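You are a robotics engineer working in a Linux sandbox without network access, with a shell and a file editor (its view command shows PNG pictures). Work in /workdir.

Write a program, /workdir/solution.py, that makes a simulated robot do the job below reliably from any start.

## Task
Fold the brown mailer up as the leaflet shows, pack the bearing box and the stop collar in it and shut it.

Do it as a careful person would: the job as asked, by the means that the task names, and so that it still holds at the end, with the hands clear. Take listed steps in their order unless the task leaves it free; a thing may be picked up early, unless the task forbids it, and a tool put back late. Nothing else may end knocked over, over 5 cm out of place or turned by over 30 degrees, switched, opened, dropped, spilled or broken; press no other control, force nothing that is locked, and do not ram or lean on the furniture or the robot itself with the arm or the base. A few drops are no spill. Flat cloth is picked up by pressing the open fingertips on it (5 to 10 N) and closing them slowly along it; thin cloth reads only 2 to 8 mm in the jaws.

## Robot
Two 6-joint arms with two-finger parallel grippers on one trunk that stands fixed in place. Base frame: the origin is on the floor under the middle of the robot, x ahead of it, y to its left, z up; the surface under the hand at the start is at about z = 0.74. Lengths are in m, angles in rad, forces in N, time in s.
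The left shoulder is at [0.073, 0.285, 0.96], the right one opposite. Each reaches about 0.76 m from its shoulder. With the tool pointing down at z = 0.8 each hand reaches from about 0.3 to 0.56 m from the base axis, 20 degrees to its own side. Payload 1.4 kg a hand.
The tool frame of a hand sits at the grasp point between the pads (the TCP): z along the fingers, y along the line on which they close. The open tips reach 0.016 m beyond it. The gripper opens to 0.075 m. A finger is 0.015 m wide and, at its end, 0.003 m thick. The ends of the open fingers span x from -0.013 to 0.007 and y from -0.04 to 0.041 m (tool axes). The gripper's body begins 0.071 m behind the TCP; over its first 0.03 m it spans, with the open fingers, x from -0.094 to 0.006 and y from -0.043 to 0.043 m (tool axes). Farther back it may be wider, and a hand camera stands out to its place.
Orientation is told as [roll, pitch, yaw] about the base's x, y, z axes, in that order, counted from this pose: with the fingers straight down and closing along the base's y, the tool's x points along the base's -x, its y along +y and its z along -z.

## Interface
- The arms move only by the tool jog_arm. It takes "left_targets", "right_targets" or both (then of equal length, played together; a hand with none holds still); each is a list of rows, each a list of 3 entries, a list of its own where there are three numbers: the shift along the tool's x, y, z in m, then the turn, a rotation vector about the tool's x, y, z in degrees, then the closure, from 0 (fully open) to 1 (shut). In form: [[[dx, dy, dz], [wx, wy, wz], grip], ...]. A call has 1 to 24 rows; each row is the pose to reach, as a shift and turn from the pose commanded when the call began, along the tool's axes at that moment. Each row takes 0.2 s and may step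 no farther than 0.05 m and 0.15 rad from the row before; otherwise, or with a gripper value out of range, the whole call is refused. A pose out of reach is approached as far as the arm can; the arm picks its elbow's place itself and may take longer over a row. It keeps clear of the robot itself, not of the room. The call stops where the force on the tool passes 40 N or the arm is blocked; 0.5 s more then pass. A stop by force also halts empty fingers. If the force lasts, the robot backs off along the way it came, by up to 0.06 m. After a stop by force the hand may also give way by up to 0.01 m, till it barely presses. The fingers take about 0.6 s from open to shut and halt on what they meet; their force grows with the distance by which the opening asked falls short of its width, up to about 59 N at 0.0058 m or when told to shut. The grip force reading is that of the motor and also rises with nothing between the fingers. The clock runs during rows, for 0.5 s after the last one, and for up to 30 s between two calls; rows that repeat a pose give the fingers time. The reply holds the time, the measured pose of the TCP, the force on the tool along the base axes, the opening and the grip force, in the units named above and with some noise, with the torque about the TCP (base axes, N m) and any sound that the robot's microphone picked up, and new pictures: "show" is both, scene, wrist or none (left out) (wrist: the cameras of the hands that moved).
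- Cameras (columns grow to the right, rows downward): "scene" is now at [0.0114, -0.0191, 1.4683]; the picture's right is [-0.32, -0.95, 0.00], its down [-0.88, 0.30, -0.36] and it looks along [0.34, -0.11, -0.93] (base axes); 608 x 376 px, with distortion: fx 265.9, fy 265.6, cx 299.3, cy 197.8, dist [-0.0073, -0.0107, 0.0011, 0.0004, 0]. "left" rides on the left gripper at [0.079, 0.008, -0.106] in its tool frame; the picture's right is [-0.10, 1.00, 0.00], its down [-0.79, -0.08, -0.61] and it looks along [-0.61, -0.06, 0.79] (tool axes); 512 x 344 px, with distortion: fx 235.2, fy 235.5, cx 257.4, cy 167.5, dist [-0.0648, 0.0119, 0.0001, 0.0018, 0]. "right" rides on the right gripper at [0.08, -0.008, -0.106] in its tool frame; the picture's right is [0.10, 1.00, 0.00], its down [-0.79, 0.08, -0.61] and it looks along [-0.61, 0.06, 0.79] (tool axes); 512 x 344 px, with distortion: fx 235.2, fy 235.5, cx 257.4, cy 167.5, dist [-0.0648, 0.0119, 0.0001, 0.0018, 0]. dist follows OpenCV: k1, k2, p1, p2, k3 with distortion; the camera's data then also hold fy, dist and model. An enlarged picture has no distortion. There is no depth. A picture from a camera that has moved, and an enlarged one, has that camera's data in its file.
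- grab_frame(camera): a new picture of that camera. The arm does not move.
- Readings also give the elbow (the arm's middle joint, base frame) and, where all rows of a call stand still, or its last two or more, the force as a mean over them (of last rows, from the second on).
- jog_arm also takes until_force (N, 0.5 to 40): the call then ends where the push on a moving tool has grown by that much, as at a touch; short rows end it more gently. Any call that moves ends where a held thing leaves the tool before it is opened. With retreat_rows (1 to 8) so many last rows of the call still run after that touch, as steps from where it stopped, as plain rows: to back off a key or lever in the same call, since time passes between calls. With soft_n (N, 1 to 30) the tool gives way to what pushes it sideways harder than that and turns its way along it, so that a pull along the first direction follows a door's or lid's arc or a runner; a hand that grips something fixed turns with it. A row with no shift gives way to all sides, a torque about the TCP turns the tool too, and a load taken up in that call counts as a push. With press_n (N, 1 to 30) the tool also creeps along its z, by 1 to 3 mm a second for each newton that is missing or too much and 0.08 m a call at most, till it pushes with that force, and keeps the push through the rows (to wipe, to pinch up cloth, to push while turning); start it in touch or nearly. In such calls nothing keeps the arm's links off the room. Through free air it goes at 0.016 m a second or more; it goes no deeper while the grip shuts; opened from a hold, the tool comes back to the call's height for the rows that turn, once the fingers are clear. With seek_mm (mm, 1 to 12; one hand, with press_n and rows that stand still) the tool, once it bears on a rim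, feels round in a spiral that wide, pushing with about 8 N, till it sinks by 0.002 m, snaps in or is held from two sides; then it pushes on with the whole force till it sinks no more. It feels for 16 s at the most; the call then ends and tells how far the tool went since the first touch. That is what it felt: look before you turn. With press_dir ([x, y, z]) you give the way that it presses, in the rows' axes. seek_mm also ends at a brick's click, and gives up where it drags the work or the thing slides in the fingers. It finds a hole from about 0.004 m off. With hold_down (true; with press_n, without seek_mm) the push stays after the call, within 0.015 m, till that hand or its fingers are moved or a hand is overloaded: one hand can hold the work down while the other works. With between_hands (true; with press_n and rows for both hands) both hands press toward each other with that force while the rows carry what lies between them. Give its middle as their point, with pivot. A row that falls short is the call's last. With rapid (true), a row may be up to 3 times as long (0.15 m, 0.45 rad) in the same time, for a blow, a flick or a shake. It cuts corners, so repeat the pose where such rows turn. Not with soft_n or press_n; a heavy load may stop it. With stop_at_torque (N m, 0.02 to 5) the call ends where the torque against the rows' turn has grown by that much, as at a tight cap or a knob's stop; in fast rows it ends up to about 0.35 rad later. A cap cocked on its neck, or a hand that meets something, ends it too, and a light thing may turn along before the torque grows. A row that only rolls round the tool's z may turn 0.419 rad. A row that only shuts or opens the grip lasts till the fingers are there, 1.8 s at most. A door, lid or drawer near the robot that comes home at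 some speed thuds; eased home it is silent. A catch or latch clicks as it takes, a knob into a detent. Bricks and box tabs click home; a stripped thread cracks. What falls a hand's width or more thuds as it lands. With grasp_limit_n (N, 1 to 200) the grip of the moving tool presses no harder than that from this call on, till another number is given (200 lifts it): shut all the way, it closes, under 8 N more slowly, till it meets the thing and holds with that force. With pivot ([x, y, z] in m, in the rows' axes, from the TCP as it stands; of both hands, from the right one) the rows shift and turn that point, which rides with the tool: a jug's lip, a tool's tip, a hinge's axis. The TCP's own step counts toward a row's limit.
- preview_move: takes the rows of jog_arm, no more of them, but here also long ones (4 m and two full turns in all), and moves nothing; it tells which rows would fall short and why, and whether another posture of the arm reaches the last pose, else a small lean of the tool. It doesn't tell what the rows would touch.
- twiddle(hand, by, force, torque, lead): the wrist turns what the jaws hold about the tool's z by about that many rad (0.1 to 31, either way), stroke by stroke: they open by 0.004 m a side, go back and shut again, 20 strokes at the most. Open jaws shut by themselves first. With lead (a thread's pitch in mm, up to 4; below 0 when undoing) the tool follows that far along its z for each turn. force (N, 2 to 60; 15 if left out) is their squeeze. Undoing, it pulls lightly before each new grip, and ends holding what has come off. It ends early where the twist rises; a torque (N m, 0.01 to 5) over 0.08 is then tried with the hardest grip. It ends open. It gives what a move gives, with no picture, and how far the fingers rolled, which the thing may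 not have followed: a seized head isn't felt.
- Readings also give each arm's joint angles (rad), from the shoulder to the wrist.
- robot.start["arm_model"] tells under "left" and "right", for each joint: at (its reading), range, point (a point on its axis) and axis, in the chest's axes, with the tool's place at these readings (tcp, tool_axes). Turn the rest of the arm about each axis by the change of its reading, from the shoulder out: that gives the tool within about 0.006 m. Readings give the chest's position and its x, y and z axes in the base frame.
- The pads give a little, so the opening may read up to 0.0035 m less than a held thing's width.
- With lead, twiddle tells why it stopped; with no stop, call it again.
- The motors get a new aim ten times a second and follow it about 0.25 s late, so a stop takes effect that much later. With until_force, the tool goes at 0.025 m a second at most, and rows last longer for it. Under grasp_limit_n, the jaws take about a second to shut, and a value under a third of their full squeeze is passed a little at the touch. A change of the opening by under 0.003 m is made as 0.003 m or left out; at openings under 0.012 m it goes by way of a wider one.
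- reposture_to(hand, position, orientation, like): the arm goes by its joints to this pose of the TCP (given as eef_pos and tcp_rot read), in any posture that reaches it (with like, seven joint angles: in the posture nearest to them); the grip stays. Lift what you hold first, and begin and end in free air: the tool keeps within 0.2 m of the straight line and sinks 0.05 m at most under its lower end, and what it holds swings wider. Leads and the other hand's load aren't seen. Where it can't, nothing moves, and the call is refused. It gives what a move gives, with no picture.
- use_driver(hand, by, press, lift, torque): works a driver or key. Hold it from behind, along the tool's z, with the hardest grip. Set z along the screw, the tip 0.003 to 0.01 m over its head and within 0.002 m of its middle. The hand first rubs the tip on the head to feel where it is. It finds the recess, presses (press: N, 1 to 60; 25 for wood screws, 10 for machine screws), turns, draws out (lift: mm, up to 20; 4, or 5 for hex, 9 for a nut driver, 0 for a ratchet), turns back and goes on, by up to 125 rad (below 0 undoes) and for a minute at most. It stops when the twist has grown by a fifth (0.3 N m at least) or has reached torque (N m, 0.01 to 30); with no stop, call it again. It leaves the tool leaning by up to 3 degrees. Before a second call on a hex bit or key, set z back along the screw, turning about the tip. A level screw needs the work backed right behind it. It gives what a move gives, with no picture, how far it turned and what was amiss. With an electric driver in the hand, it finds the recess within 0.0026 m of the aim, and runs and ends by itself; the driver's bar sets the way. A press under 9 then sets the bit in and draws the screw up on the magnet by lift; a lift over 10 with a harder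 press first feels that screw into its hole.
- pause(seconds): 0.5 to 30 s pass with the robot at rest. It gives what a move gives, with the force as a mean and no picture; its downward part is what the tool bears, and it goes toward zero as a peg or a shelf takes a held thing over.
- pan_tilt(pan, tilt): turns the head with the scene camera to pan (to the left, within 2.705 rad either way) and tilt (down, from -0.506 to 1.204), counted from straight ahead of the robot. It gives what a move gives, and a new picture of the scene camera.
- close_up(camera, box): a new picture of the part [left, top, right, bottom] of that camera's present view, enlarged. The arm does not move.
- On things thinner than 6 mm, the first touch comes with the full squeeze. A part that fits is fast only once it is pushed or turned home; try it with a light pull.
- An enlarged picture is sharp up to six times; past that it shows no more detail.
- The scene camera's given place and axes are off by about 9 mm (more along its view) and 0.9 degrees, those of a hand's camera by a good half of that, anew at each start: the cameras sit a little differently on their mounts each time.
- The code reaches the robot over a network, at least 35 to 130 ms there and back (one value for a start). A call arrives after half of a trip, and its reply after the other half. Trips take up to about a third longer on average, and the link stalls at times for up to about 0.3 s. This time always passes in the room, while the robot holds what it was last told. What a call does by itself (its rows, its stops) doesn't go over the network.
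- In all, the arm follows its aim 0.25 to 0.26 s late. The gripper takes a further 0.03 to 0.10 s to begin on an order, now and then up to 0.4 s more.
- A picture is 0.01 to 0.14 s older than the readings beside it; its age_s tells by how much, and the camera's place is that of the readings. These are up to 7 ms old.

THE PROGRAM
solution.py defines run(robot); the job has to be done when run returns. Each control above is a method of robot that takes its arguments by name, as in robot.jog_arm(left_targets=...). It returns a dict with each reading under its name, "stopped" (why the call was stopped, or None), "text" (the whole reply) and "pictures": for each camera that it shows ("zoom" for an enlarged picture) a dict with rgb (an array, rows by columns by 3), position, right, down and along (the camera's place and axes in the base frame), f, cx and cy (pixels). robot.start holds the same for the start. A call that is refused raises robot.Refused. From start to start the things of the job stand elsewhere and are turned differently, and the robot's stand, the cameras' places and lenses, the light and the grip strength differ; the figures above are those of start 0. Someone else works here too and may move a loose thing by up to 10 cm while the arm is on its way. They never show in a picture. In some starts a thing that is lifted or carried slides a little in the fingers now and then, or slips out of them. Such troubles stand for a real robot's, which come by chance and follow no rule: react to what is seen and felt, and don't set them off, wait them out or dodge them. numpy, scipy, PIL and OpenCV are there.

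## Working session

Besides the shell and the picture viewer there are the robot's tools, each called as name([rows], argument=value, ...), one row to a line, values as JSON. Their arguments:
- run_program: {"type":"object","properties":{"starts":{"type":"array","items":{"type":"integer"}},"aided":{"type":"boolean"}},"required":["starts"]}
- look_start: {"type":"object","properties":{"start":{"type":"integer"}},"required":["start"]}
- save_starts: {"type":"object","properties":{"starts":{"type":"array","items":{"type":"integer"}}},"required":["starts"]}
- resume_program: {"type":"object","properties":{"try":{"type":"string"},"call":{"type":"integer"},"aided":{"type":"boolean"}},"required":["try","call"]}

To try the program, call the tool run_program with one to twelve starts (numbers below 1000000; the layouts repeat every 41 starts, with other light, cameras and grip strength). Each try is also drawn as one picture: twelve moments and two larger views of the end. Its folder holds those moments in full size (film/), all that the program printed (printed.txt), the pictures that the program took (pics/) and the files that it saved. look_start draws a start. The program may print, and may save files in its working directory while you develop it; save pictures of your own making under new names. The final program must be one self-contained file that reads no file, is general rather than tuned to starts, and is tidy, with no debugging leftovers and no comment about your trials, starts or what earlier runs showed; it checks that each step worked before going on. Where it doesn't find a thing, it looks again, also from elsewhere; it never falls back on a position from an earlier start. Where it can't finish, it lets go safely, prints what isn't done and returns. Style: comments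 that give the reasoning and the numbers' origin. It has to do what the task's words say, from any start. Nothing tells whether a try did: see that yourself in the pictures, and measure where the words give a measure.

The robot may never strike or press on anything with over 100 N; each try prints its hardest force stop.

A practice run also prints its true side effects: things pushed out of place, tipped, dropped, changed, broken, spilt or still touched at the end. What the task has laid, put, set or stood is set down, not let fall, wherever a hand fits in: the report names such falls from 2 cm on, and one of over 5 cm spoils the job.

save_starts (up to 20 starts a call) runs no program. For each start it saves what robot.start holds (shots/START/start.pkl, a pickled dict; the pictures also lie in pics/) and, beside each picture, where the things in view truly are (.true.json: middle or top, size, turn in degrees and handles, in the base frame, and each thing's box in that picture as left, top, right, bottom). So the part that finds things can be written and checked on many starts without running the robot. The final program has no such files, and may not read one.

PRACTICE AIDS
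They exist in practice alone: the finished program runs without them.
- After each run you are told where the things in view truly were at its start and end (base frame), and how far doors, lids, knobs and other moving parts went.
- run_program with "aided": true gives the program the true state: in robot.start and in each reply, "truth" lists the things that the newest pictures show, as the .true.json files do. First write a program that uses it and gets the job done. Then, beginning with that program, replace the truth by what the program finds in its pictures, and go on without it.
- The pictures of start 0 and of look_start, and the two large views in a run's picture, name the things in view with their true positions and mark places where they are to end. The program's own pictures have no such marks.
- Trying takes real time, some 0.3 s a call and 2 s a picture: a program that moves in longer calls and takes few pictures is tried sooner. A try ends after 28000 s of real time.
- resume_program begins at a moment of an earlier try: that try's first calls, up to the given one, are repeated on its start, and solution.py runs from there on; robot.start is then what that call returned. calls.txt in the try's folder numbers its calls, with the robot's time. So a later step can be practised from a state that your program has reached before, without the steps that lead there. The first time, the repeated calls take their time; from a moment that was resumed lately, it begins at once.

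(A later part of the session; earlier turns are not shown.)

```bash
cd /workdir; wc -l src/*.py; ./lg 074_start0 'SAVED' 20
```

```text
   113 src/a_geom.py
   132 src/b_arm.py
    89 src/c_mailer.py
   244 src/d_vision.py
     8 src/dev.py
   136 src/e_bench.py
   103 src/e_calib.py
   281 src/f_rig.py
   216 src/g_job.py
   227 src/h_fold.py
   129 src/i_shut.py
   201 src/j_move.py
   137 src/k_goods.py
   169 src/l_run.py
  2185 total
SAVED 204 before ear_in 394s
207 402s hold l [-173.6 -7.4 5.1] e[3 1 -2] F[-4.5 3.1 27.7] w71.6 | BW=82 FW=94 LBE=78 LFE=-40 lid=-26 RLW=20 M[394, -14, 742] -93.0
 > 208 right hand out of reach, approached as far as the arm can: row 10 (row 10: the arm would meet the robot's body; short by 0.038 m and 0.0 rad)
MISSED ear_in a pose was out of reach
NEAR 209 {'shelf right': 0}
 > 209 right hand out of reach, approached as far as the arm can: row 4 (row 4: the arm would meet the robot's body; short by 0.021 m and 0.0 rad)
NEAR 211 {'shelf right': 2}
locate ('right front ear', 'front', 'back') [389.1 -14 -92.6 -38.9 91.1 81.6] moved [-0.2 -0.2 0.1] 256 0.93 iou 0.92 | LBE=78 LFE=-40 RBE=78 RFE=-40 RLW=20 M[394, -15, 742] -93.0
NOT DONE ('ear_in', 'right', 'front') {'right front ear': -39, 'front': 91, 'back': 82} | LBE=78 LFE=-40 RBE=78 RFE=-40 RLW=20 M[394, -15, 742] -93.0
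Traceback (most recent call last):
 File "solution.py", line 6, in run
 j.prepare(); j.work(); log('FINISHED')
 ~~~~~~^^
 File "/workdir/src/l_run.py", line 169, in work
 self.fold(self.scripts[k:])
 ~~~~~~~~~^^^^^^^^^^^^^^^^^^
 File "/workdir/src/l_run.py", line 132, in fold
 raise Failed('dev stop') #DEV
 ^^^^^^^^^^^^^^^^^^^^^^^^
a_geom.Failed: dev stop
```

```bash
cd /workdir; cat src/h_fold.py
```

```text
from g_job import *  #DEV


class Folder(Job):
    def on(self, name, x, y, z=0, **angles):
        """A point of a panel's flat outline in the mailer frame, and the way that folds the panel."""
        T = panel_poses({**self.angles, **{n.replace('_', ' '): a for n, a in angles.items()}})[name]
        return apply(T, (x, y, z)), T[:3, 2]

    def bend(self, hand, path, start, end, force, most, stride=14):
        rig, angles = self.rig, np.arange(start - 20, end + 20.0)
        track, reached = np.array([path(a).point for a in angles]), start
        for _ in range(30):
            way = path(min(reached + stride, end + 4))
            rig.go({hand: way.but(force=force * way.force)}, step=14, settle=1)
            tip = rig.point(hand)
            reached = angles[np.linalg.norm(track - tip, axis=1).argmin()]
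            self.st(f'bend {reached:.0f} f{force:.1f}', hand)
            force = max(force + 0.14 * (way.point - tip) @ way.force, 0)
            if reached >= end - 3 or force > most:
                break
        return reached

    def ease(self, hand, path, start, end):
        self.rig.go({hand: [path(a).but(force=0) for a in np.linspace(start, end, 7)[1:]]}, step=14)

    def crease(self, hand, s):
        rig, force, first = self.rig, 7, None
        for _ in range(10):
            _, y, z = self.tip(hand)
            fold = angle(z, s * y - WALL_Y)
            push = turn(2, self.place[2]) @ unit(vec(0, -s * sin(fold), cos(fold)) - 0.5 * UP)
            rig.go({hand: rig.here(hand, force * push)}, step=6, settle=2)
            _, y, z = self.tip(hand)
            fold = angle(z, s * y - WALL_Y)
            first = first or fold
            self.st(f'crease {force:.0f} {fold:.1f} {fold + (141 - first) / 2:.1f}', hand)
            if fold + (141 - first) / 2 > 156:
                break
            force = min(max(force + 2, 9 - rig.load(hand) @ push) if fold < first + 9 else force + 2, 36)
        return push

    def behind_lid(self, hand, lid=4):
        def path(fold):
            x, y, *lean, drag = between(
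                fold + lid - 4, (0, 15, 35, 60, 80, 100, 112, 124, 135, 137),
                (68, 68, 68, 68, 68, 68, 64, 54, 42, 42), (186, 186, 186, 186, 186, 186, 186, 150, 106, 106),
                (60, 70, 72, 68, 58, 46, 40, 30, 24, 24), (-10, -10, -10, 0, 8, 14, 10, 12, 16, 16),
                (0, 0, 0, 0, 0, 0, 10, 35, 62, 62), (0, 0, 0, 0.4, 0.4, 0.4, 0.6, 0.6, 0.6, 0))
            point, push = self.on('lid', x, y, -4, back=fold, lid=lid)
            return self.way(hand, point, lean, 0, 0, unit(push - drag * vec(0, cos(fold), sin(fold))))
        return path

    def lift_back(self, hand):
        rig, other, path = self.rig, OTHER[hand], self.behind_lid(hand)
        self.peel(hand, (134.5, 186), 0, 32, 25)
        rig.go({hand: self.way(hand, (160, 186, 70), (50, -10, 0))})
        self.hold(other, (20, -14), (30, -16, 90), 0, 24)
        rig.go({hand: [self.way(hand, (x, 186, z), (lean, -10, 0), 0, 0, (-push, 0, 0.7 * push)) for x, z, lean, push in
                       ((150, 20, 55, 0), (145, 2, 55, 0), (118, 2, 55, 0), (92, 3, 57, 1.5), (66, 8, 60, 2))]}, step=15)
        self.st('under', hand)
        reached = self.bend(hand, path, 8, 100, 2, 6)
        self.ease(hand, path, reached, 34)
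        self.let_go(other, (130, -20, 110))
        self.let_go(hand, (110, 0, 10))
        self.angles.update({'back': 44, hand + ' wing': 20})

    def astride_front(self, hand, x):
        def path(fold):
            lean = np.interp(fold, (20, 60, 110, 160), (28, 32, 25, 15))
            edge, push = self.on('front', x, -119, -CARD / 2, front=fold)
            along = vec(0, sin(lean), -cos(lean)) if fold < 90 - lean else vec(0, cos(fold), -sin(fold))
            width = np.interp(fold, (90, 120), (50, 30))
            return self.way(hand, edge + 11 * along, (np.interp(fold, (10, 50), (5, 18)), -lean, 90), width, 1, push)
        return path

    def lift_front(self, hand):
        rig, other, path = self.rig, OTHER[hand], self.astride_front(hand, 55)
        self.peel(hand, (55, -119), -90, 33, -18)
        rig.go({hand: self.way(hand, (55, -135, 70), (5, -28, 90), 50, 1)})
        self.hold(other, (55, -2), (28, 0, 90), 55, 28)
        rig.go({hand: [self.way(hand, p, (5, -28, 90), 50, 1) for p in ((55, -130, 3), (55, -116, 3))]}, step=25)
        self.st('under', hand)
        reached = self.bend(hand, path, 8, 76, 3, 9)
        self.ease(hand, path, reached, 20)
        self.let_go(other, (110, 0, 90))
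        self.let_go(hand, (0, -20, 70))
        self.angles['front'] = 35

    def fold_back(self, hand):
        rig, other, path = self.rig, OTHER[hand], self.behind_lid(hand)
        self.hold(other, (168, 0), (40, 0, 90), OPENING, 30)
        rig.go({hand: [self.way(hand, (180, 40, 110), (40, -10, 40)), self.way(hand, (160, 165, 70), (66, -25, 0)),
                       path(36).but(force=0)]})
        self.bend(hand, path, 44, 134, 0.5, 6, 12)
        self.crease(hand, 1)
        rig.go({hand: rig.here(hand, -20 * UP)}, step=12, settle=1)
        self.st('pinned', hand)

        def under_tuck(fold, x=58):
            point, closing = self.on('tuck', x, 255, 16, back=161, lid=-fold)
            return self.way(other, point, between(fold, (15, 58), (70, 64), (-13, -38), (0, -35)), 0, 0, -closing)
        self.let_go(other, (20, 0, 45))
        self.st('let go', hand)
        rig.go({other: [under_tuck(-3, 170).but(force=0), under_tuck(-3).but(force=0)]})
        self.st('under')
        reached = self.bend(other, under_tuck, -3, 60, 1.5, 7)
        self.st('opened')
        self.ease(other, under_tuck, reached, 15)
        self.let_go(other, (110, -10, 10))
        self.hold(other, (168, 0), (40, 0, 90), OPENING, 30, height=90)
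        rig.go({hand: rig.here(hand, -4 * UP)}, step=8)
        self.angles['lid'] = -25
        self.ease(hand, self.behind_lid(hand, -26), 152, 82)
        self.let_go(hand, (100, -5, 10))
        self.let_go(other, (30, -10, 60))
        self.angles.update({'back': 92, 'left back ear': -38, 'right back ear': -38})

    def fold_front(self, hand):
        rig, other, path = self.rig, OTHER[hand], self.astride_front(hand, -35)
        self.hold(other, (168, 0), (40, 0, 90), OPENING, 30, height=90)
        rig.go({hand: [path(20).but(force=0).raised(70), path(20).but(force=0)]}, step=25)
        self.bend(hand, path, 30, 138, 1, 8)
        push = self.crease(hand, -1)
        rig.go({hand: rig.here(hand, 5 * push)}, step=8)
        self.ease(hand, path, 136, 78)
        self.let_go(hand)
        self.let_go(other)
        self.angles.update({'front': 92, 'left front ear': -38, 'right front ear': -38})

    def ear(self, hand, wall):
        s, knots = (-1 if wall == 'front' else 1), (0, 30, 60, 90, 120, 145, 165)
        leans = (((53, 48, 42, 40, 38, 35, 35), (-22, -26, -24, -12, -3, 4, 6), (-25, -35, -50, -65, -72, -75, -75)) if s < 0 else
                 ((58, 58, 57, 50, 40, 30, 22), (-12, -12, -13, -20, -30, -37, -39), (-12, -10, -15, -30, -45, -58, -68)))

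        def path(fold, x=130, z=-4):
            point, push = self.on(f'right {wall} ear', x, 72 * s, z, **{f'right_{wall}_ear': fold})
            return self.way(hand, point, between(fold, knots, *leans), 0, 0, push)
        self.rig.go({hand: [self.way(hand, point, between(0, knots, *leans)) 
                            for point in ((205, 40 * s, 45), (180, 112 * s, 22), (110, 112 * s, 17))]})
        self.rig.go({hand: [path(-62, 122).but(force=0), path(-15).but(force=path(-15).force)]}, step=15)
        self.st('behind', hand)
        reached = self.bend(hand, path, -15, 155, 1.5, 5, stride=24)
        self.ease(hand, path, reached, 75)
        self.rig.go({hand: [path(75, 135, -16).but(force=0), path(75, 135, -30).but(force=0).raised(70)]}, step=25)
        self.angles[f'{hand} {wall} ear'] = 85
        self.st('free', hand)

    def astride(self, hand, point, tilt, lean, width, force=(0, 0, 0)):
        """The jaws across a side wall, tilted outward and leant toward the front; point is the inner tip."""
        return self.way(hand, point, attitude_of(turn(1, tilt) @ turn(0, lean) @ attitude(0, 0, 0)), width, 1, force)

    def raising(self, hand):
        def path(fold):
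            curl, tilt, depth, lean, width = between(fold, (0, 20, 45, 95), (10, 24, 24, 24), (52, 52, 50, 42), (8, 10, 13, 22),
                                                     (8, 12, 18, 20), (0, 0, 0, 56))
            edge, push = self.on('right inner', 223, -8, -CARD / 2 - 2, right_outer=fold, right_top=curl / 3, right_inner=2 * curl / 3)
            slope = max(fold + curl, 90 - tilt)
            return self.astride(hand, edge - depth * vec(cos(slope), 0, sin(slope)), tilt, lean, width, push)
        return path

    def rolling(self, hand):
        def path(curl):
            outer, inner, tilt, y, lean, back = between(
                curl, (25, 60, 90, 120, 150, 180), (96, 98, 92, 90, 90, 90), (16, 38, 52, 66, 78, 90), (42, 36, 25, 14, 5, 0),
                (-8, -14, -20, -20, -20, -20), (20, 23, 26, 26, 26, 26), (108, 100, 96, 96, 95.5, 95))
            point, push = self.on('right inner', 201, y, -CARD / 2 - 1, right_outer=outer, right_top=curl - inner, right_inner=inner)
            return self.astride(hand, point, tilt, lean, min((back - point[0]) / cos(tilt), OPENING), push)
        return path

    def roll_side(self, hand):
        rig, other = self.rig, OTHER[hand]
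        self.peel(hand, (226, -28), 0, 32, 24, 66)
        outside = self.astride(hand, (238, -8, 2), 52, 8, 0)
        rig.go({hand: outside.raised(60)})
        self.hold(other, (35, 6), (26, -6, 88), 0, 22, height=100)
        rig.go({hand: [outside.raised(15), outside, self.astride(hand, (211, -8, 2), 52, 8, 0)]}, step=20)
        self.st('under', hand)
        self.bend(hand, self.raising(hand), 0, 95, 1.2, 5)
        self.bend(hand, self.rolling(hand), 25, 128, 1.5, 9)
        rig.go({hand: [self.astride(hand, (66, -18, 30), 5, 24, 31, (1.5, 0, -2)),
                       self.astride(hand, (68, -16, 9), 0, 22, 30, (1.5, 0, -2))]}, step=8, settle=1)
        self.st('low', hand)
        rig.gripping.add(hand)
        rig.clicks = 0
        for squeeze in (30, 45):
            rig.go({hand: self.astride(hand, (84.5, -16, 10), 0, 22, 10)}, step=6, settle=5, grasp_limit_n=squeeze)
            self.st(f'shut {squeeze}', hand)
            if rig.width(hand) < 11.5:
                break

    def seat(self, hand):
        rig = self.rig

        def across(z):
            return self.way(hand, (90, -16, z), attitude_of(turn(0, 22) @ attitude(0, 0, 0)), 14)
        rig.gripping.discard(hand)
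        rig.go({hand: across(10)}, settle=3)
        rig.go({hand: across(22)}, settle=1, step=10)
        rig.gripping.add(hand)
        rig.go({hand: across(22)}, settle=5, grasp_limit_n=6)
        press = unit(0.6 * rig.way[hand].pose[:3, 2] - UP)
        for force in (8, 14, 20):
            if not rig.clicks:
                rig.go({hand: rig.here(hand, force * press, 0)}, step=6, settle=2)
                self.st(f'push {force} clicks {rig.clicks}', hand)
        here = rig.here(hand)
        rig.go({hand: here}, step=6)
        rig.gripping.discard(hand)
        rig.go({hand: here.but(width=30)}, settle=2, grasp_limit_n=200)
        self.let_go(hand, (0, -30, 90))
        self.let_go(OTHER[hand], (20, -10, 100))
        rig.go({OTHER[hand]: self.way(OTHER[hand], (200, -40, 150), (10, 0, 60))})
        self.touch(hand, self.way(hand, (89, -10, 67), (0, -8, 90)), 35)
        rig.go({hand: rig.here(hand, -25 * UP)}, step=8, settle=2)
        self.st(f'top clicks {rig.clicks}', hand)
        self.let_go(hand)
        self.angles.update({f'{hand} {name}': 90 for name in ('outer', 'top', 'inner', 'back ear', 'front ear')}, back=88, front=88)

    def ear_in(self, hand, wall):
        self.hold(OTHER[hand], (176, -10), (36, 0, 90), 72, 31, height=60)
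        self.ear(hand, wall)
        self.let_go(OTHER[hand], (50, 0, 80))

    def side_wall(self, hand):
        self.roll_side(hand)
        self.seat(hand)
```

```bash
cd /workdir; cat src/l_run.py
```

```text
from k_goods import *  #DEV


# ---------------------------------------------------------------- the whole job

def steps_for(worker):
    """The leaflet's steps in order; the goods go in before the first wing is folded."""
    other = OTHER[worker]
    return [('lift_back', worker), ('lift_front', worker), ('fold_back', worker), ('fold_front', worker),
            ('ear_in', worker, 'back'), ('ear_in', other, 'back'), ('ear_in', worker, 'front'), ('ear_in', other, 'front'),
            ('side_wall', other), ('side_wall', worker),
            ('fold_wing', other), ('fold_wing', worker), ('shut', worker)]


def aims(name, hand, wall=None):
    """The folds that are measured after a step, with the range in which each has to stand."""
    return {'lift_back': {'back': (33, 120)},
            'lift_front': {'front': (22, 120), 'back': (30, 120)},
            'fold_back': {'back': (84, 115), 'lid': (-45, -8), 'front': (15, 120)},
            'fold_front': {'front': (84, 115), 'back': (80, 115), 'lid': (-45, 0)},
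            'ear_in': {f'{hand} {wall} ear': (50, 120), 'front': (76, 115), 'back': (76, 115)},
            'side_wall': {f'{hand} outer': (78, 102), 'lid': (-45, 20)},
            'fold_wing': {f'{hand} wing': (80, 120), 'lid': (-45, 20), 'tuck': (-30, 120)},
            'shut': {'lid': (85, 105)}}[name]


class Foreman(Packer):
    """Plans where each step is done, has it done, and checks it before the next."""

    def plan(self, worker):
        """Goes through the job in thought: (rating, scripts, outlines of the ground that it takes up)."""
        scripts, states = [], [{}]
        for step in steps_for(worker):
            scripts.append(Script(self, step, states[-1]))
            states.append(scripts[-1].angles)
        place, done, rating, ground = self.place, 0, 0, []
        while done < len(scripts):
            goal, room, count = self.choose_place(scripts[done:], place)
            strokes = self.plan_strokes(place, states[done], goal) if 'right outer' not in states[done] else []
            if 'right outer' not in states[done]:
                rating -= max(remoteness(strokes[-1][0][-1] if strokes else place, goal) - 10, 0)
            log('plan', worker, scripts[done].step, goal, round(room), count, len(strokes))
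            for path, grips in strokes:
                for frame, spot in zip(on_table(path), path):
                    ground += low_card(spot, states[done])
                    ground += [apply(frame, block((-25, 25), (-25, 25), (0,))[[0, 1, 3, 2]] + (*grip[:2], 0)) for grip in grips.values()]
            for script in scripts[done:done + count]:
                if script.step[0] not in ('fold_wing', 'shut'):
                    ground += script.low_parts(goal)
            rating += min(room, 15) - 20 - 3 * max(-room, 0)
            place, done = goal, done + count
        return rating, scripts, ground

    def retreat(self):
        """Opens the jaws a little and draws each hand back along its fingers, then rests."""
        rig = self.rig
        rig.gripping.clear()
        for hand in sorted(SIDE, key=lambda hand: -rig.point(hand)[2]):
            here = Way.of(rig.tool(hand), min(rig.width(hand) + 16 * (rig.width(hand) > 1), OPENING))
            back = here.but(here.point - 70 * here.pose[:3, 2])
            if here.point[2] < TABLE + 195 or abs(here.point[1]) < 250:
                try:
                    rig.go({hand: [here] * 3 + [back, back.raised(max(TABLE + 130 - back.point[2], 0))]}, step=25, grasp_limit_n=200)
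                except Missed:
                    pass
        self.rest()

    def attempt(self, action, *arguments):
        """Does something; if a move is stopped, gets clear so that the state can be looked at."""
        try:
            action(*arguments)
            self.rest()
            return True
        except Missed as trouble:
            log('MISSED', action.__name__, trouble)
            self.retreat()
            return False

    def clear_ground(self, ground):
        """Parks the goods where neither blank nor hands will touch them."""
        grid = self.rig.bench.grid
        distance = grid.distance(grid.fill(ground))
        for item in self.items:
            for tries in range(6):
                if grid.lookup(distance, item.place) > 45 and self.stowing(item)[1] > 5:
                    break
                spot = self.free_spot(item, lambda points: grid.lookup(distance, points))
                log('park', item.name, item.place, spot, grid.lookup(distance, spot))
                if np.linalg.norm(spot - item.place[:2]) < 20:
                    break
                if not self.attempt(self.park, item, spot):
                    self.find(item)
            else:
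                raise Failed(f'the {item.name} could not be moved out of the way')

    def make_room(self, scripts):
        """Moves the mailer unless the next step has room where it is."""
        goal = None
        for _ in range(10):
            room = scripts[0].room(self.rig, self.place[None])[0]
            if room > 2 and (goal is None or remoteness(self.place, goal) < 25):
                break
            if goal is None:
                goal, best, _ = self.choose_place(scripts, self.place)
            log('make room', round(room), goal, round(best))
            if room > best - 6 and remoteness(self.place, goal) < 25:
                break
            if any(self.angles.get(f'{hand} outer', 0) > 45 for hand in SIDE):
                self.attempt(self.drag, goal)
            elif stroke := self.plan_stroke(self.place, self.angles, goal, [item.place for item in self.items]):
                self.attempt(self.slide, *stroke)
            else:
                break
            self.locate()
        log('room', scripts[0].step, round(room))
        if room < -12:
            raise Failed('there is no room on the bench for the next fold')

    def fold(self, scripts):
        """Has the next step done, up to three times, until the folds stand as they should."""
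        name, *arguments = scripts[0].step
        ranges = aims(name, *arguments)
        for _ in range(2):
            self.make_room(scripts)
            self.save(f'before {name}')  #DEV
            self.attempt(getattr(self, name), *arguments)
            self.locate(*ranges)
            if all(low <= self.angles[fold] <= high for fold, (low, high) in ranges.items()):
                log('DONE', scripts[0].step, {k: round(self.angles[k]) for k in ranges}, self.true())
                return
            log('NOT DONE', scripts[0].step, {k: round(self.angles[k]) for k in ranges}, self.true())
            raise Failed('dev stop')  #DEV
        raise Failed(f'the step {name} did not succeed')

    def pack(self, item):
        for _ in range(6):
            if self.stowing(item)[1] < -5:
                ground = self.rig.bench.grid.distance(self.rig.bench.grid.fill(footprint(self.place, {})))
                self.attempt(self.park, item, self.free_spot(item, lambda points: self.rig.bench.grid.lookup(ground, points) - 60))
            elif not self.attempt(self.stow, item):
                self.locate()
                if not self.packed(item):
                    self.find(item)
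            self.locate()
            if self.packed(item):
                return
        raise Failed(f'the {item.name} could not be packed')

    def prepare(self):
        self.survey()
        for item in self.items:
            if not self.see(item, self.rig.overview):
                self.find(item)
        self.rest()
        self.map_reach()
        _, self.scripts, ground = max((self.plan(worker) for worker in ('right', 'left')), key=lambda plan: plan[0])
        self.clear_ground(ground)
        self.locate()

    def work(self, first=0):
        for k in range(first, len(self.scripts)):
            self.k = k  #DEV
            if k == 10:
                self.make_room(self.scripts[k:])
                self.save('before pack')  #DEV
                for item in self.items:
                    if not self.packed(item):
                        self.pack(item)
            self.fold(self.scripts[k:])
```

```bash
cd /workdir; cat src/j_move.py
```

```text
from i_shut import *  #DEV


# ---------------------------------------------------------------- placing the mailer

def find_grips():
    """Spots where a fingertip catches the blank's edge: (x, y, inward, leeway, panel that must lie flat)."""
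    half = [(146, -63, 135, 50, 'front'), (146, 63, 225, 50, 'back'), (83, 231, 216, 50, 'back'),
            (227, 0, 180, 15, None)]
    grips = half + [(-x, y, 180 - inward, leeway, panel) for x, y, inward, leeway, panel in half]
    grips.append((0, -114, 90, 40, 'front'))

    def faces(a, b):
        return abs(wrap(angle(b[1] - a[1], b[0] - a[0]) - a[2])) < a[3]
    # Two tips hold the blank if each lies where the other pushes; 230 mm leave room for both hands.
    return [(a, b) for a in grips for b in grips if faces(a, b) and faces(b, a) and np.hypot(a[0] - b[0], a[1] - b[1]) > 230]


GRIPS = find_grips()
MIDDLE = vec(0, 65, 0)      # of the flat blank's area
LOW = 34                    # what stays higher than this passes well over the goods


def upright(hand, point):
    """A shut hand at a point of the bench, leaning just a little for reach or off the shelf."""
    away = point[:2] - (60, 300 * SIDE[hand])
    lean = np.interp(np.linalg.norm(away), (400, 500), (0, -12)) * unit(away)
    lean[0] += np.interp(point[0], (200, 260), (12, 0))
    return Way(np.r_[point, 0, 0, 0, -lean[1], lean[0], -60 * SIDE[hand] + 0.4 * angle(away[1], away[0]), 0, 0])


def remoteness(places, goal):
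    """How far the blank has yet to go, in mm; a degree moves the fingertips by about 2.5 mm."""
    shift = apply(on_table(places), MIDDLE) - apply(on_table(goal), MIDDLE)
    return np.linalg.norm(shift, axis=-1) + 2.5 * abs(wrap(places[..., 2] - goal[2]))


def low_card(place, angles):
    return [ring for ring in footprint(place, angles) if ring[:, 2].min() < TABLE + LOW]


def thinned(things, keys):
    """One of the things for each rounded key."""
    return things[np.unique(np.round(keys), axis=0, return_index=True)[1]]


class Script:
    """What a step takes up round the mailer: hand poses, card, and spots that need bench under them."""

    def __init__(self, job, step, angles):
        double, frame = copy(job), inverse(on_table(job.place))
        double.rig, double.angles = Rehearsal(job.rig), dict(angles)
        double.rest = double.locate = lambda *_: None
        getattr(double, step[0])(*step[1:])
        self.step, self.angles, self.poses = step, double.angles, {}
        for hand, ways in double.rig.noted.items():
            poses = frame @ np.array([way.pose for way in ways])
            self.poses[hand] = thinned(poses, np.hstack([poses[:, :3, 3] / 8, 12 * poses[:, :3, 0], 12 * poses[:, :3, 2]]))
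        tips = apply(frame, [way.point for ways in double.rig.noted.values() for way in ways])
        self.feet = np.vstack([tips[tips[:, 2] < 8], RINGS['base']])
        self.card, self.before = apply(frame, np.vstack(footprint(job.place, angles))), angles
        hands = apply(np.vstack(list(self.poses.values())), hand_points(OPENING)).reshape(-1, 3)
        hands = hands[np.hypot(hands[:, 0] / 2, hands[:, 1]) > 90]      # the rest is far from shelf and leaflet
        self.hands = thinned(hands, hands / 14)

    def room(self, rig, places, floor=-25):
        """Least clearance in mm with the mailer at each place. Places below floor are spared further tests."""
        if len(places) > 1000:
            return np.concatenate([self.room(rig, part, floor) for part in np.array_split(places, len(places) // 500)])
        tests = [lambda F, hand=hand: 3 * rig.arms[hand].margin(F[:, None] @ self.poses[hand]) for hand in SIDE]
        tests += [lambda F: rig.bench.margin(apply(F, self.feet)), lambda F: rig.bench.leaflet_gap(apply(F, self.card)),
                  lambda F: rig.gap(apply(F, self.hands))]
        tests += [lambda F, hand=hand: rig.gap(rig.arms[hand].wrist_motor(F[:, None] @ self.poses[hand])).min(-1)
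                  for hand in SIDE]
        frames, room = on_table(places), np.full(len(places), np.inf)
        for test in tests:
            left = room > floor
            if left.any():
                room[left] = np.minimum(room[left], test(frames[left]).min(-1))
        return room

    def low_parts(self, place):
        """Outlines of all that comes near enough to the bench to brush one of the goods."""
        outlines, hand = low_card(place, self.before), np.vstack([hand_points(OPENING), *hand_solids(OPENING)[:8]])
        for points in apply(on_table(place) @ np.vstack(list(self.poses.values())), hand):
            low = points[points[:, 2] < TABLE + LOW, :2]
            if len(low):
                outlines.append(cv2.convexHull(low.astype(np.float32))[:, 0])
        return outlines


# Places worth trying. Near yaw -90 the steps that need both arms far out leave little leeway.
PLACES = block(range(290, 471, 10), range(-120, 121, 15), (-125, -115, -106, *range(-100, -79, 2), -74, -65, -55))
ROOMY = 12      # mm of clearance to plan with: slides end up to 5 mm off, and the mailer creeps


class Mover(Shutter):
    """Slides the mailer about: no one place on the bench lets the arms reach every fold."""

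    def map_reach(self):
        """Notes where on the bench each hand can set an upright fingertip down."""
        self.spots = Grid((100, -700), (720, 720), 20)
        points = np.column_stack([self.spots.points, np.full(len(self.spots.points), TABLE)])
        self.reach = {}
        for hand in SIDE:
            ways = [upright(hand, point) for point in points]
            room = np.minimum(*(self.rig.room(hand, np.array([way.raised(z).pose for way in ways]), 0) for z in (0, 60)))
            self.reach[hand] = np.minimum(room, self.rig.bench.margin(points)).reshape(self.spots.shape)

    def choose_place(self, scripts, near):
        """The place that serves the most of the coming steps: (place, its clearance, how many it serves)."""
        # The side flaps' ends must stay in reach there, or the mailer could not be slid on from it.
        ends = [self.spots.lookup(self.reach[hand], apply(on_table(PLACES), (-227 * s, 0, 0))) for hand, s in SIDE.items()]
        places = PLACES[np.minimum(*ends) >= min(20, np.minimum(*ends).max())]
        least, count = np.full(len(places), np.inf), 0
        for script in scripts:
            room = np.minimum(least, script.room(self.rig, places, -25 if count == 0 else 0))
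            good = room >= (min(ROOMY, room.max()) if count == 0 else min(ROOMY, least.max()))
            if not good.any():
                break
            places, least, count = places[good], room[good], count + 1
        best = np.argmax(np.minimum(least, 30) - 0.03 * remoteness(places, near))
        return places[best], least[best], count

    def plan_stroke(self, place, angles, goal, obstacles=()):
        """The slide that brings the mailer closest to goal: (places on the way, a grip for each hand)."""
        bench, start, end = self.rig.bench, apply(on_table(place), MIDDLE), apply(on_table(goal), MIDDLE)
        changes = np.array([(*(far * (end - start) + aside)[:2], share * wrap(goal[2] - place[2]))
                            for far in (1, 0.5, 0) for share in (1, 0.75, 0.5, 0.35, 0.2, 0.1, 0)
                            for aside in block((0, -25, 25, -60, 60), (0, -50, 50), (0,))])
        paths = vec(*start[:2], place[2]) + changes[:, None] * np.linspace(0, 1, 10)[:, None]
        paths[..., :2] = apply(on_table(paths), -MIDDLE)[..., :2]
        frames = on_table(paths)
        card = apply(frames, apply(inverse(on_table(place)), np.vstack(footprint(place, angles))))
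        gap = bench.leaflet_gap(card).min(-1)
        for obstacle in obstacles:
            gap = np.minimum(gap, np.linalg.norm(card[..., :2] - obstacle[:2], axis=-1).min(-1) - 40)
        support = bench.margin(apply(frames, MIDDLE))
        fine = ((gap >= np.minimum(gap[:, :1] - 2, 10)) & (support >= np.minimum(support[:, :1] - 4, 70))).all(1)
        best = (remoteness(place, goal), None)
        for grips in GRIPS:
            if all(abs(angles.get(grip[4], 0)) < 12 for grip in grips):
                left, right = (apply(frames, (*grip[:2], 0)) for grip in grips)
                room = np.minimum(self.spots.lookup(self.reach['left'], left), self.spots.lookup(self.reach['right'], right))
                room = np.minimum(room, left[..., 1] - right[..., 1] - 30).min(1)      # the arms must not cross
                cost = np.where(fine & (room > 10), remoteness(paths[:, -1], goal) - 0.05 * np.minimum(room, 40), np.inf)
                if cost.min() < best[0] - 4 * (best[1] is None):
                    best = (cost.min(), (paths[cost.argmin()], dict(zip(SIDE, grips))))
        return best[1]

    def plan_strokes(self, place, angles, goal):
        """All slides from place to goal, as far as any can be found."""
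        strokes = []
        while len(strokes) < 8 and remoteness(place, goal) > 10 and (stroke := self.plan_stroke(place, angles, goal)):
            strokes.append(stroke)
            place = stroke[0][-1]
        return strokes

    def slide(self, path, grips):
        """Two fingertips squeeze the blank between them with 3 N and take it along the path."""
        rig, frames = self.rig, on_table(path)

        def tips(k, back, z, squeeze=0, down=0, drag=0):
            ways = {}
            for hand, (x, y, inward, _, _) in grips.items():
                spot, across = vec(x, y, 0), vec(*grips[OTHER[hand]][:2], 0) - (x, y, 0)
                force = squeeze * frames[k, :3, :3] @ unit(across) - down * UP
                if drag:    # what joints and fingertips lose to friction is added along the way
                    force += drag * unit(apply(frames[k], spot) - apply(frames[k - 1], spot) + 1e-6)
                point = apply(frames[k], spot - back * vec(cos(inward), sin(inward), 0) + z * UP)
                ways[hand] = upright(hand, point).but(force=force)
            return ways

        def go(*rows, **options):
            rig.go({hand: [row[hand] for row in rows] for hand in SIDE}, **options)
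        go(tips(0, 14, 110 if self.angles else 60), tips(0, 14, 10))
        go(tips(0, 14, -1, 0, 2), tips(0, 0, -1, 4, 2), step=7, settle=1)
        self.st('in')
        go(*(tips(k, 0, -1, 3, 2, 2.2) for k in range(1, len(path))), step=12, settle=2)
        self.place = path[-1]
        self.st('slid')
        go(tips(-1, 0, 0), tips(-1, 10, 8), tips(-1, 14, 110 if self.angles else 60), step=20)

    def drag(self, goal):
        """Takes the tray to goal by its front wall."""
        rig, hand = self.rig, 'right' if self.place[1] + goal[1] < 60 else 'left'

        def astride():
            return self.way(hand, (30, -WALL_Y, 42), (12, -3, 90), 40)
        rig.go({hand: astride().raised(60)})
        rig.go({hand: astride()}, step=15)
        rig.gripping.add(hand)
        rig.go({hand: astride()}, settle=4, grasp_limit_n=25)
        self.st('front wall', hand)
        pull = unit(np.r_[goal[:2] - self.place[:2], 0] + 1e-6)
        self.place = np.array(goal, float)
        rig.go({hand: astride().but(force=0.6 * pull)}, step=10, settle=2)
        self.st('dragged', hand)
        rig.gripping.discard(hand)
        rig.go({hand: rig.here(hand)}, settle=3, grasp_limit_n=200)
        self.let_go(hand, (10, 0, 70))
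```

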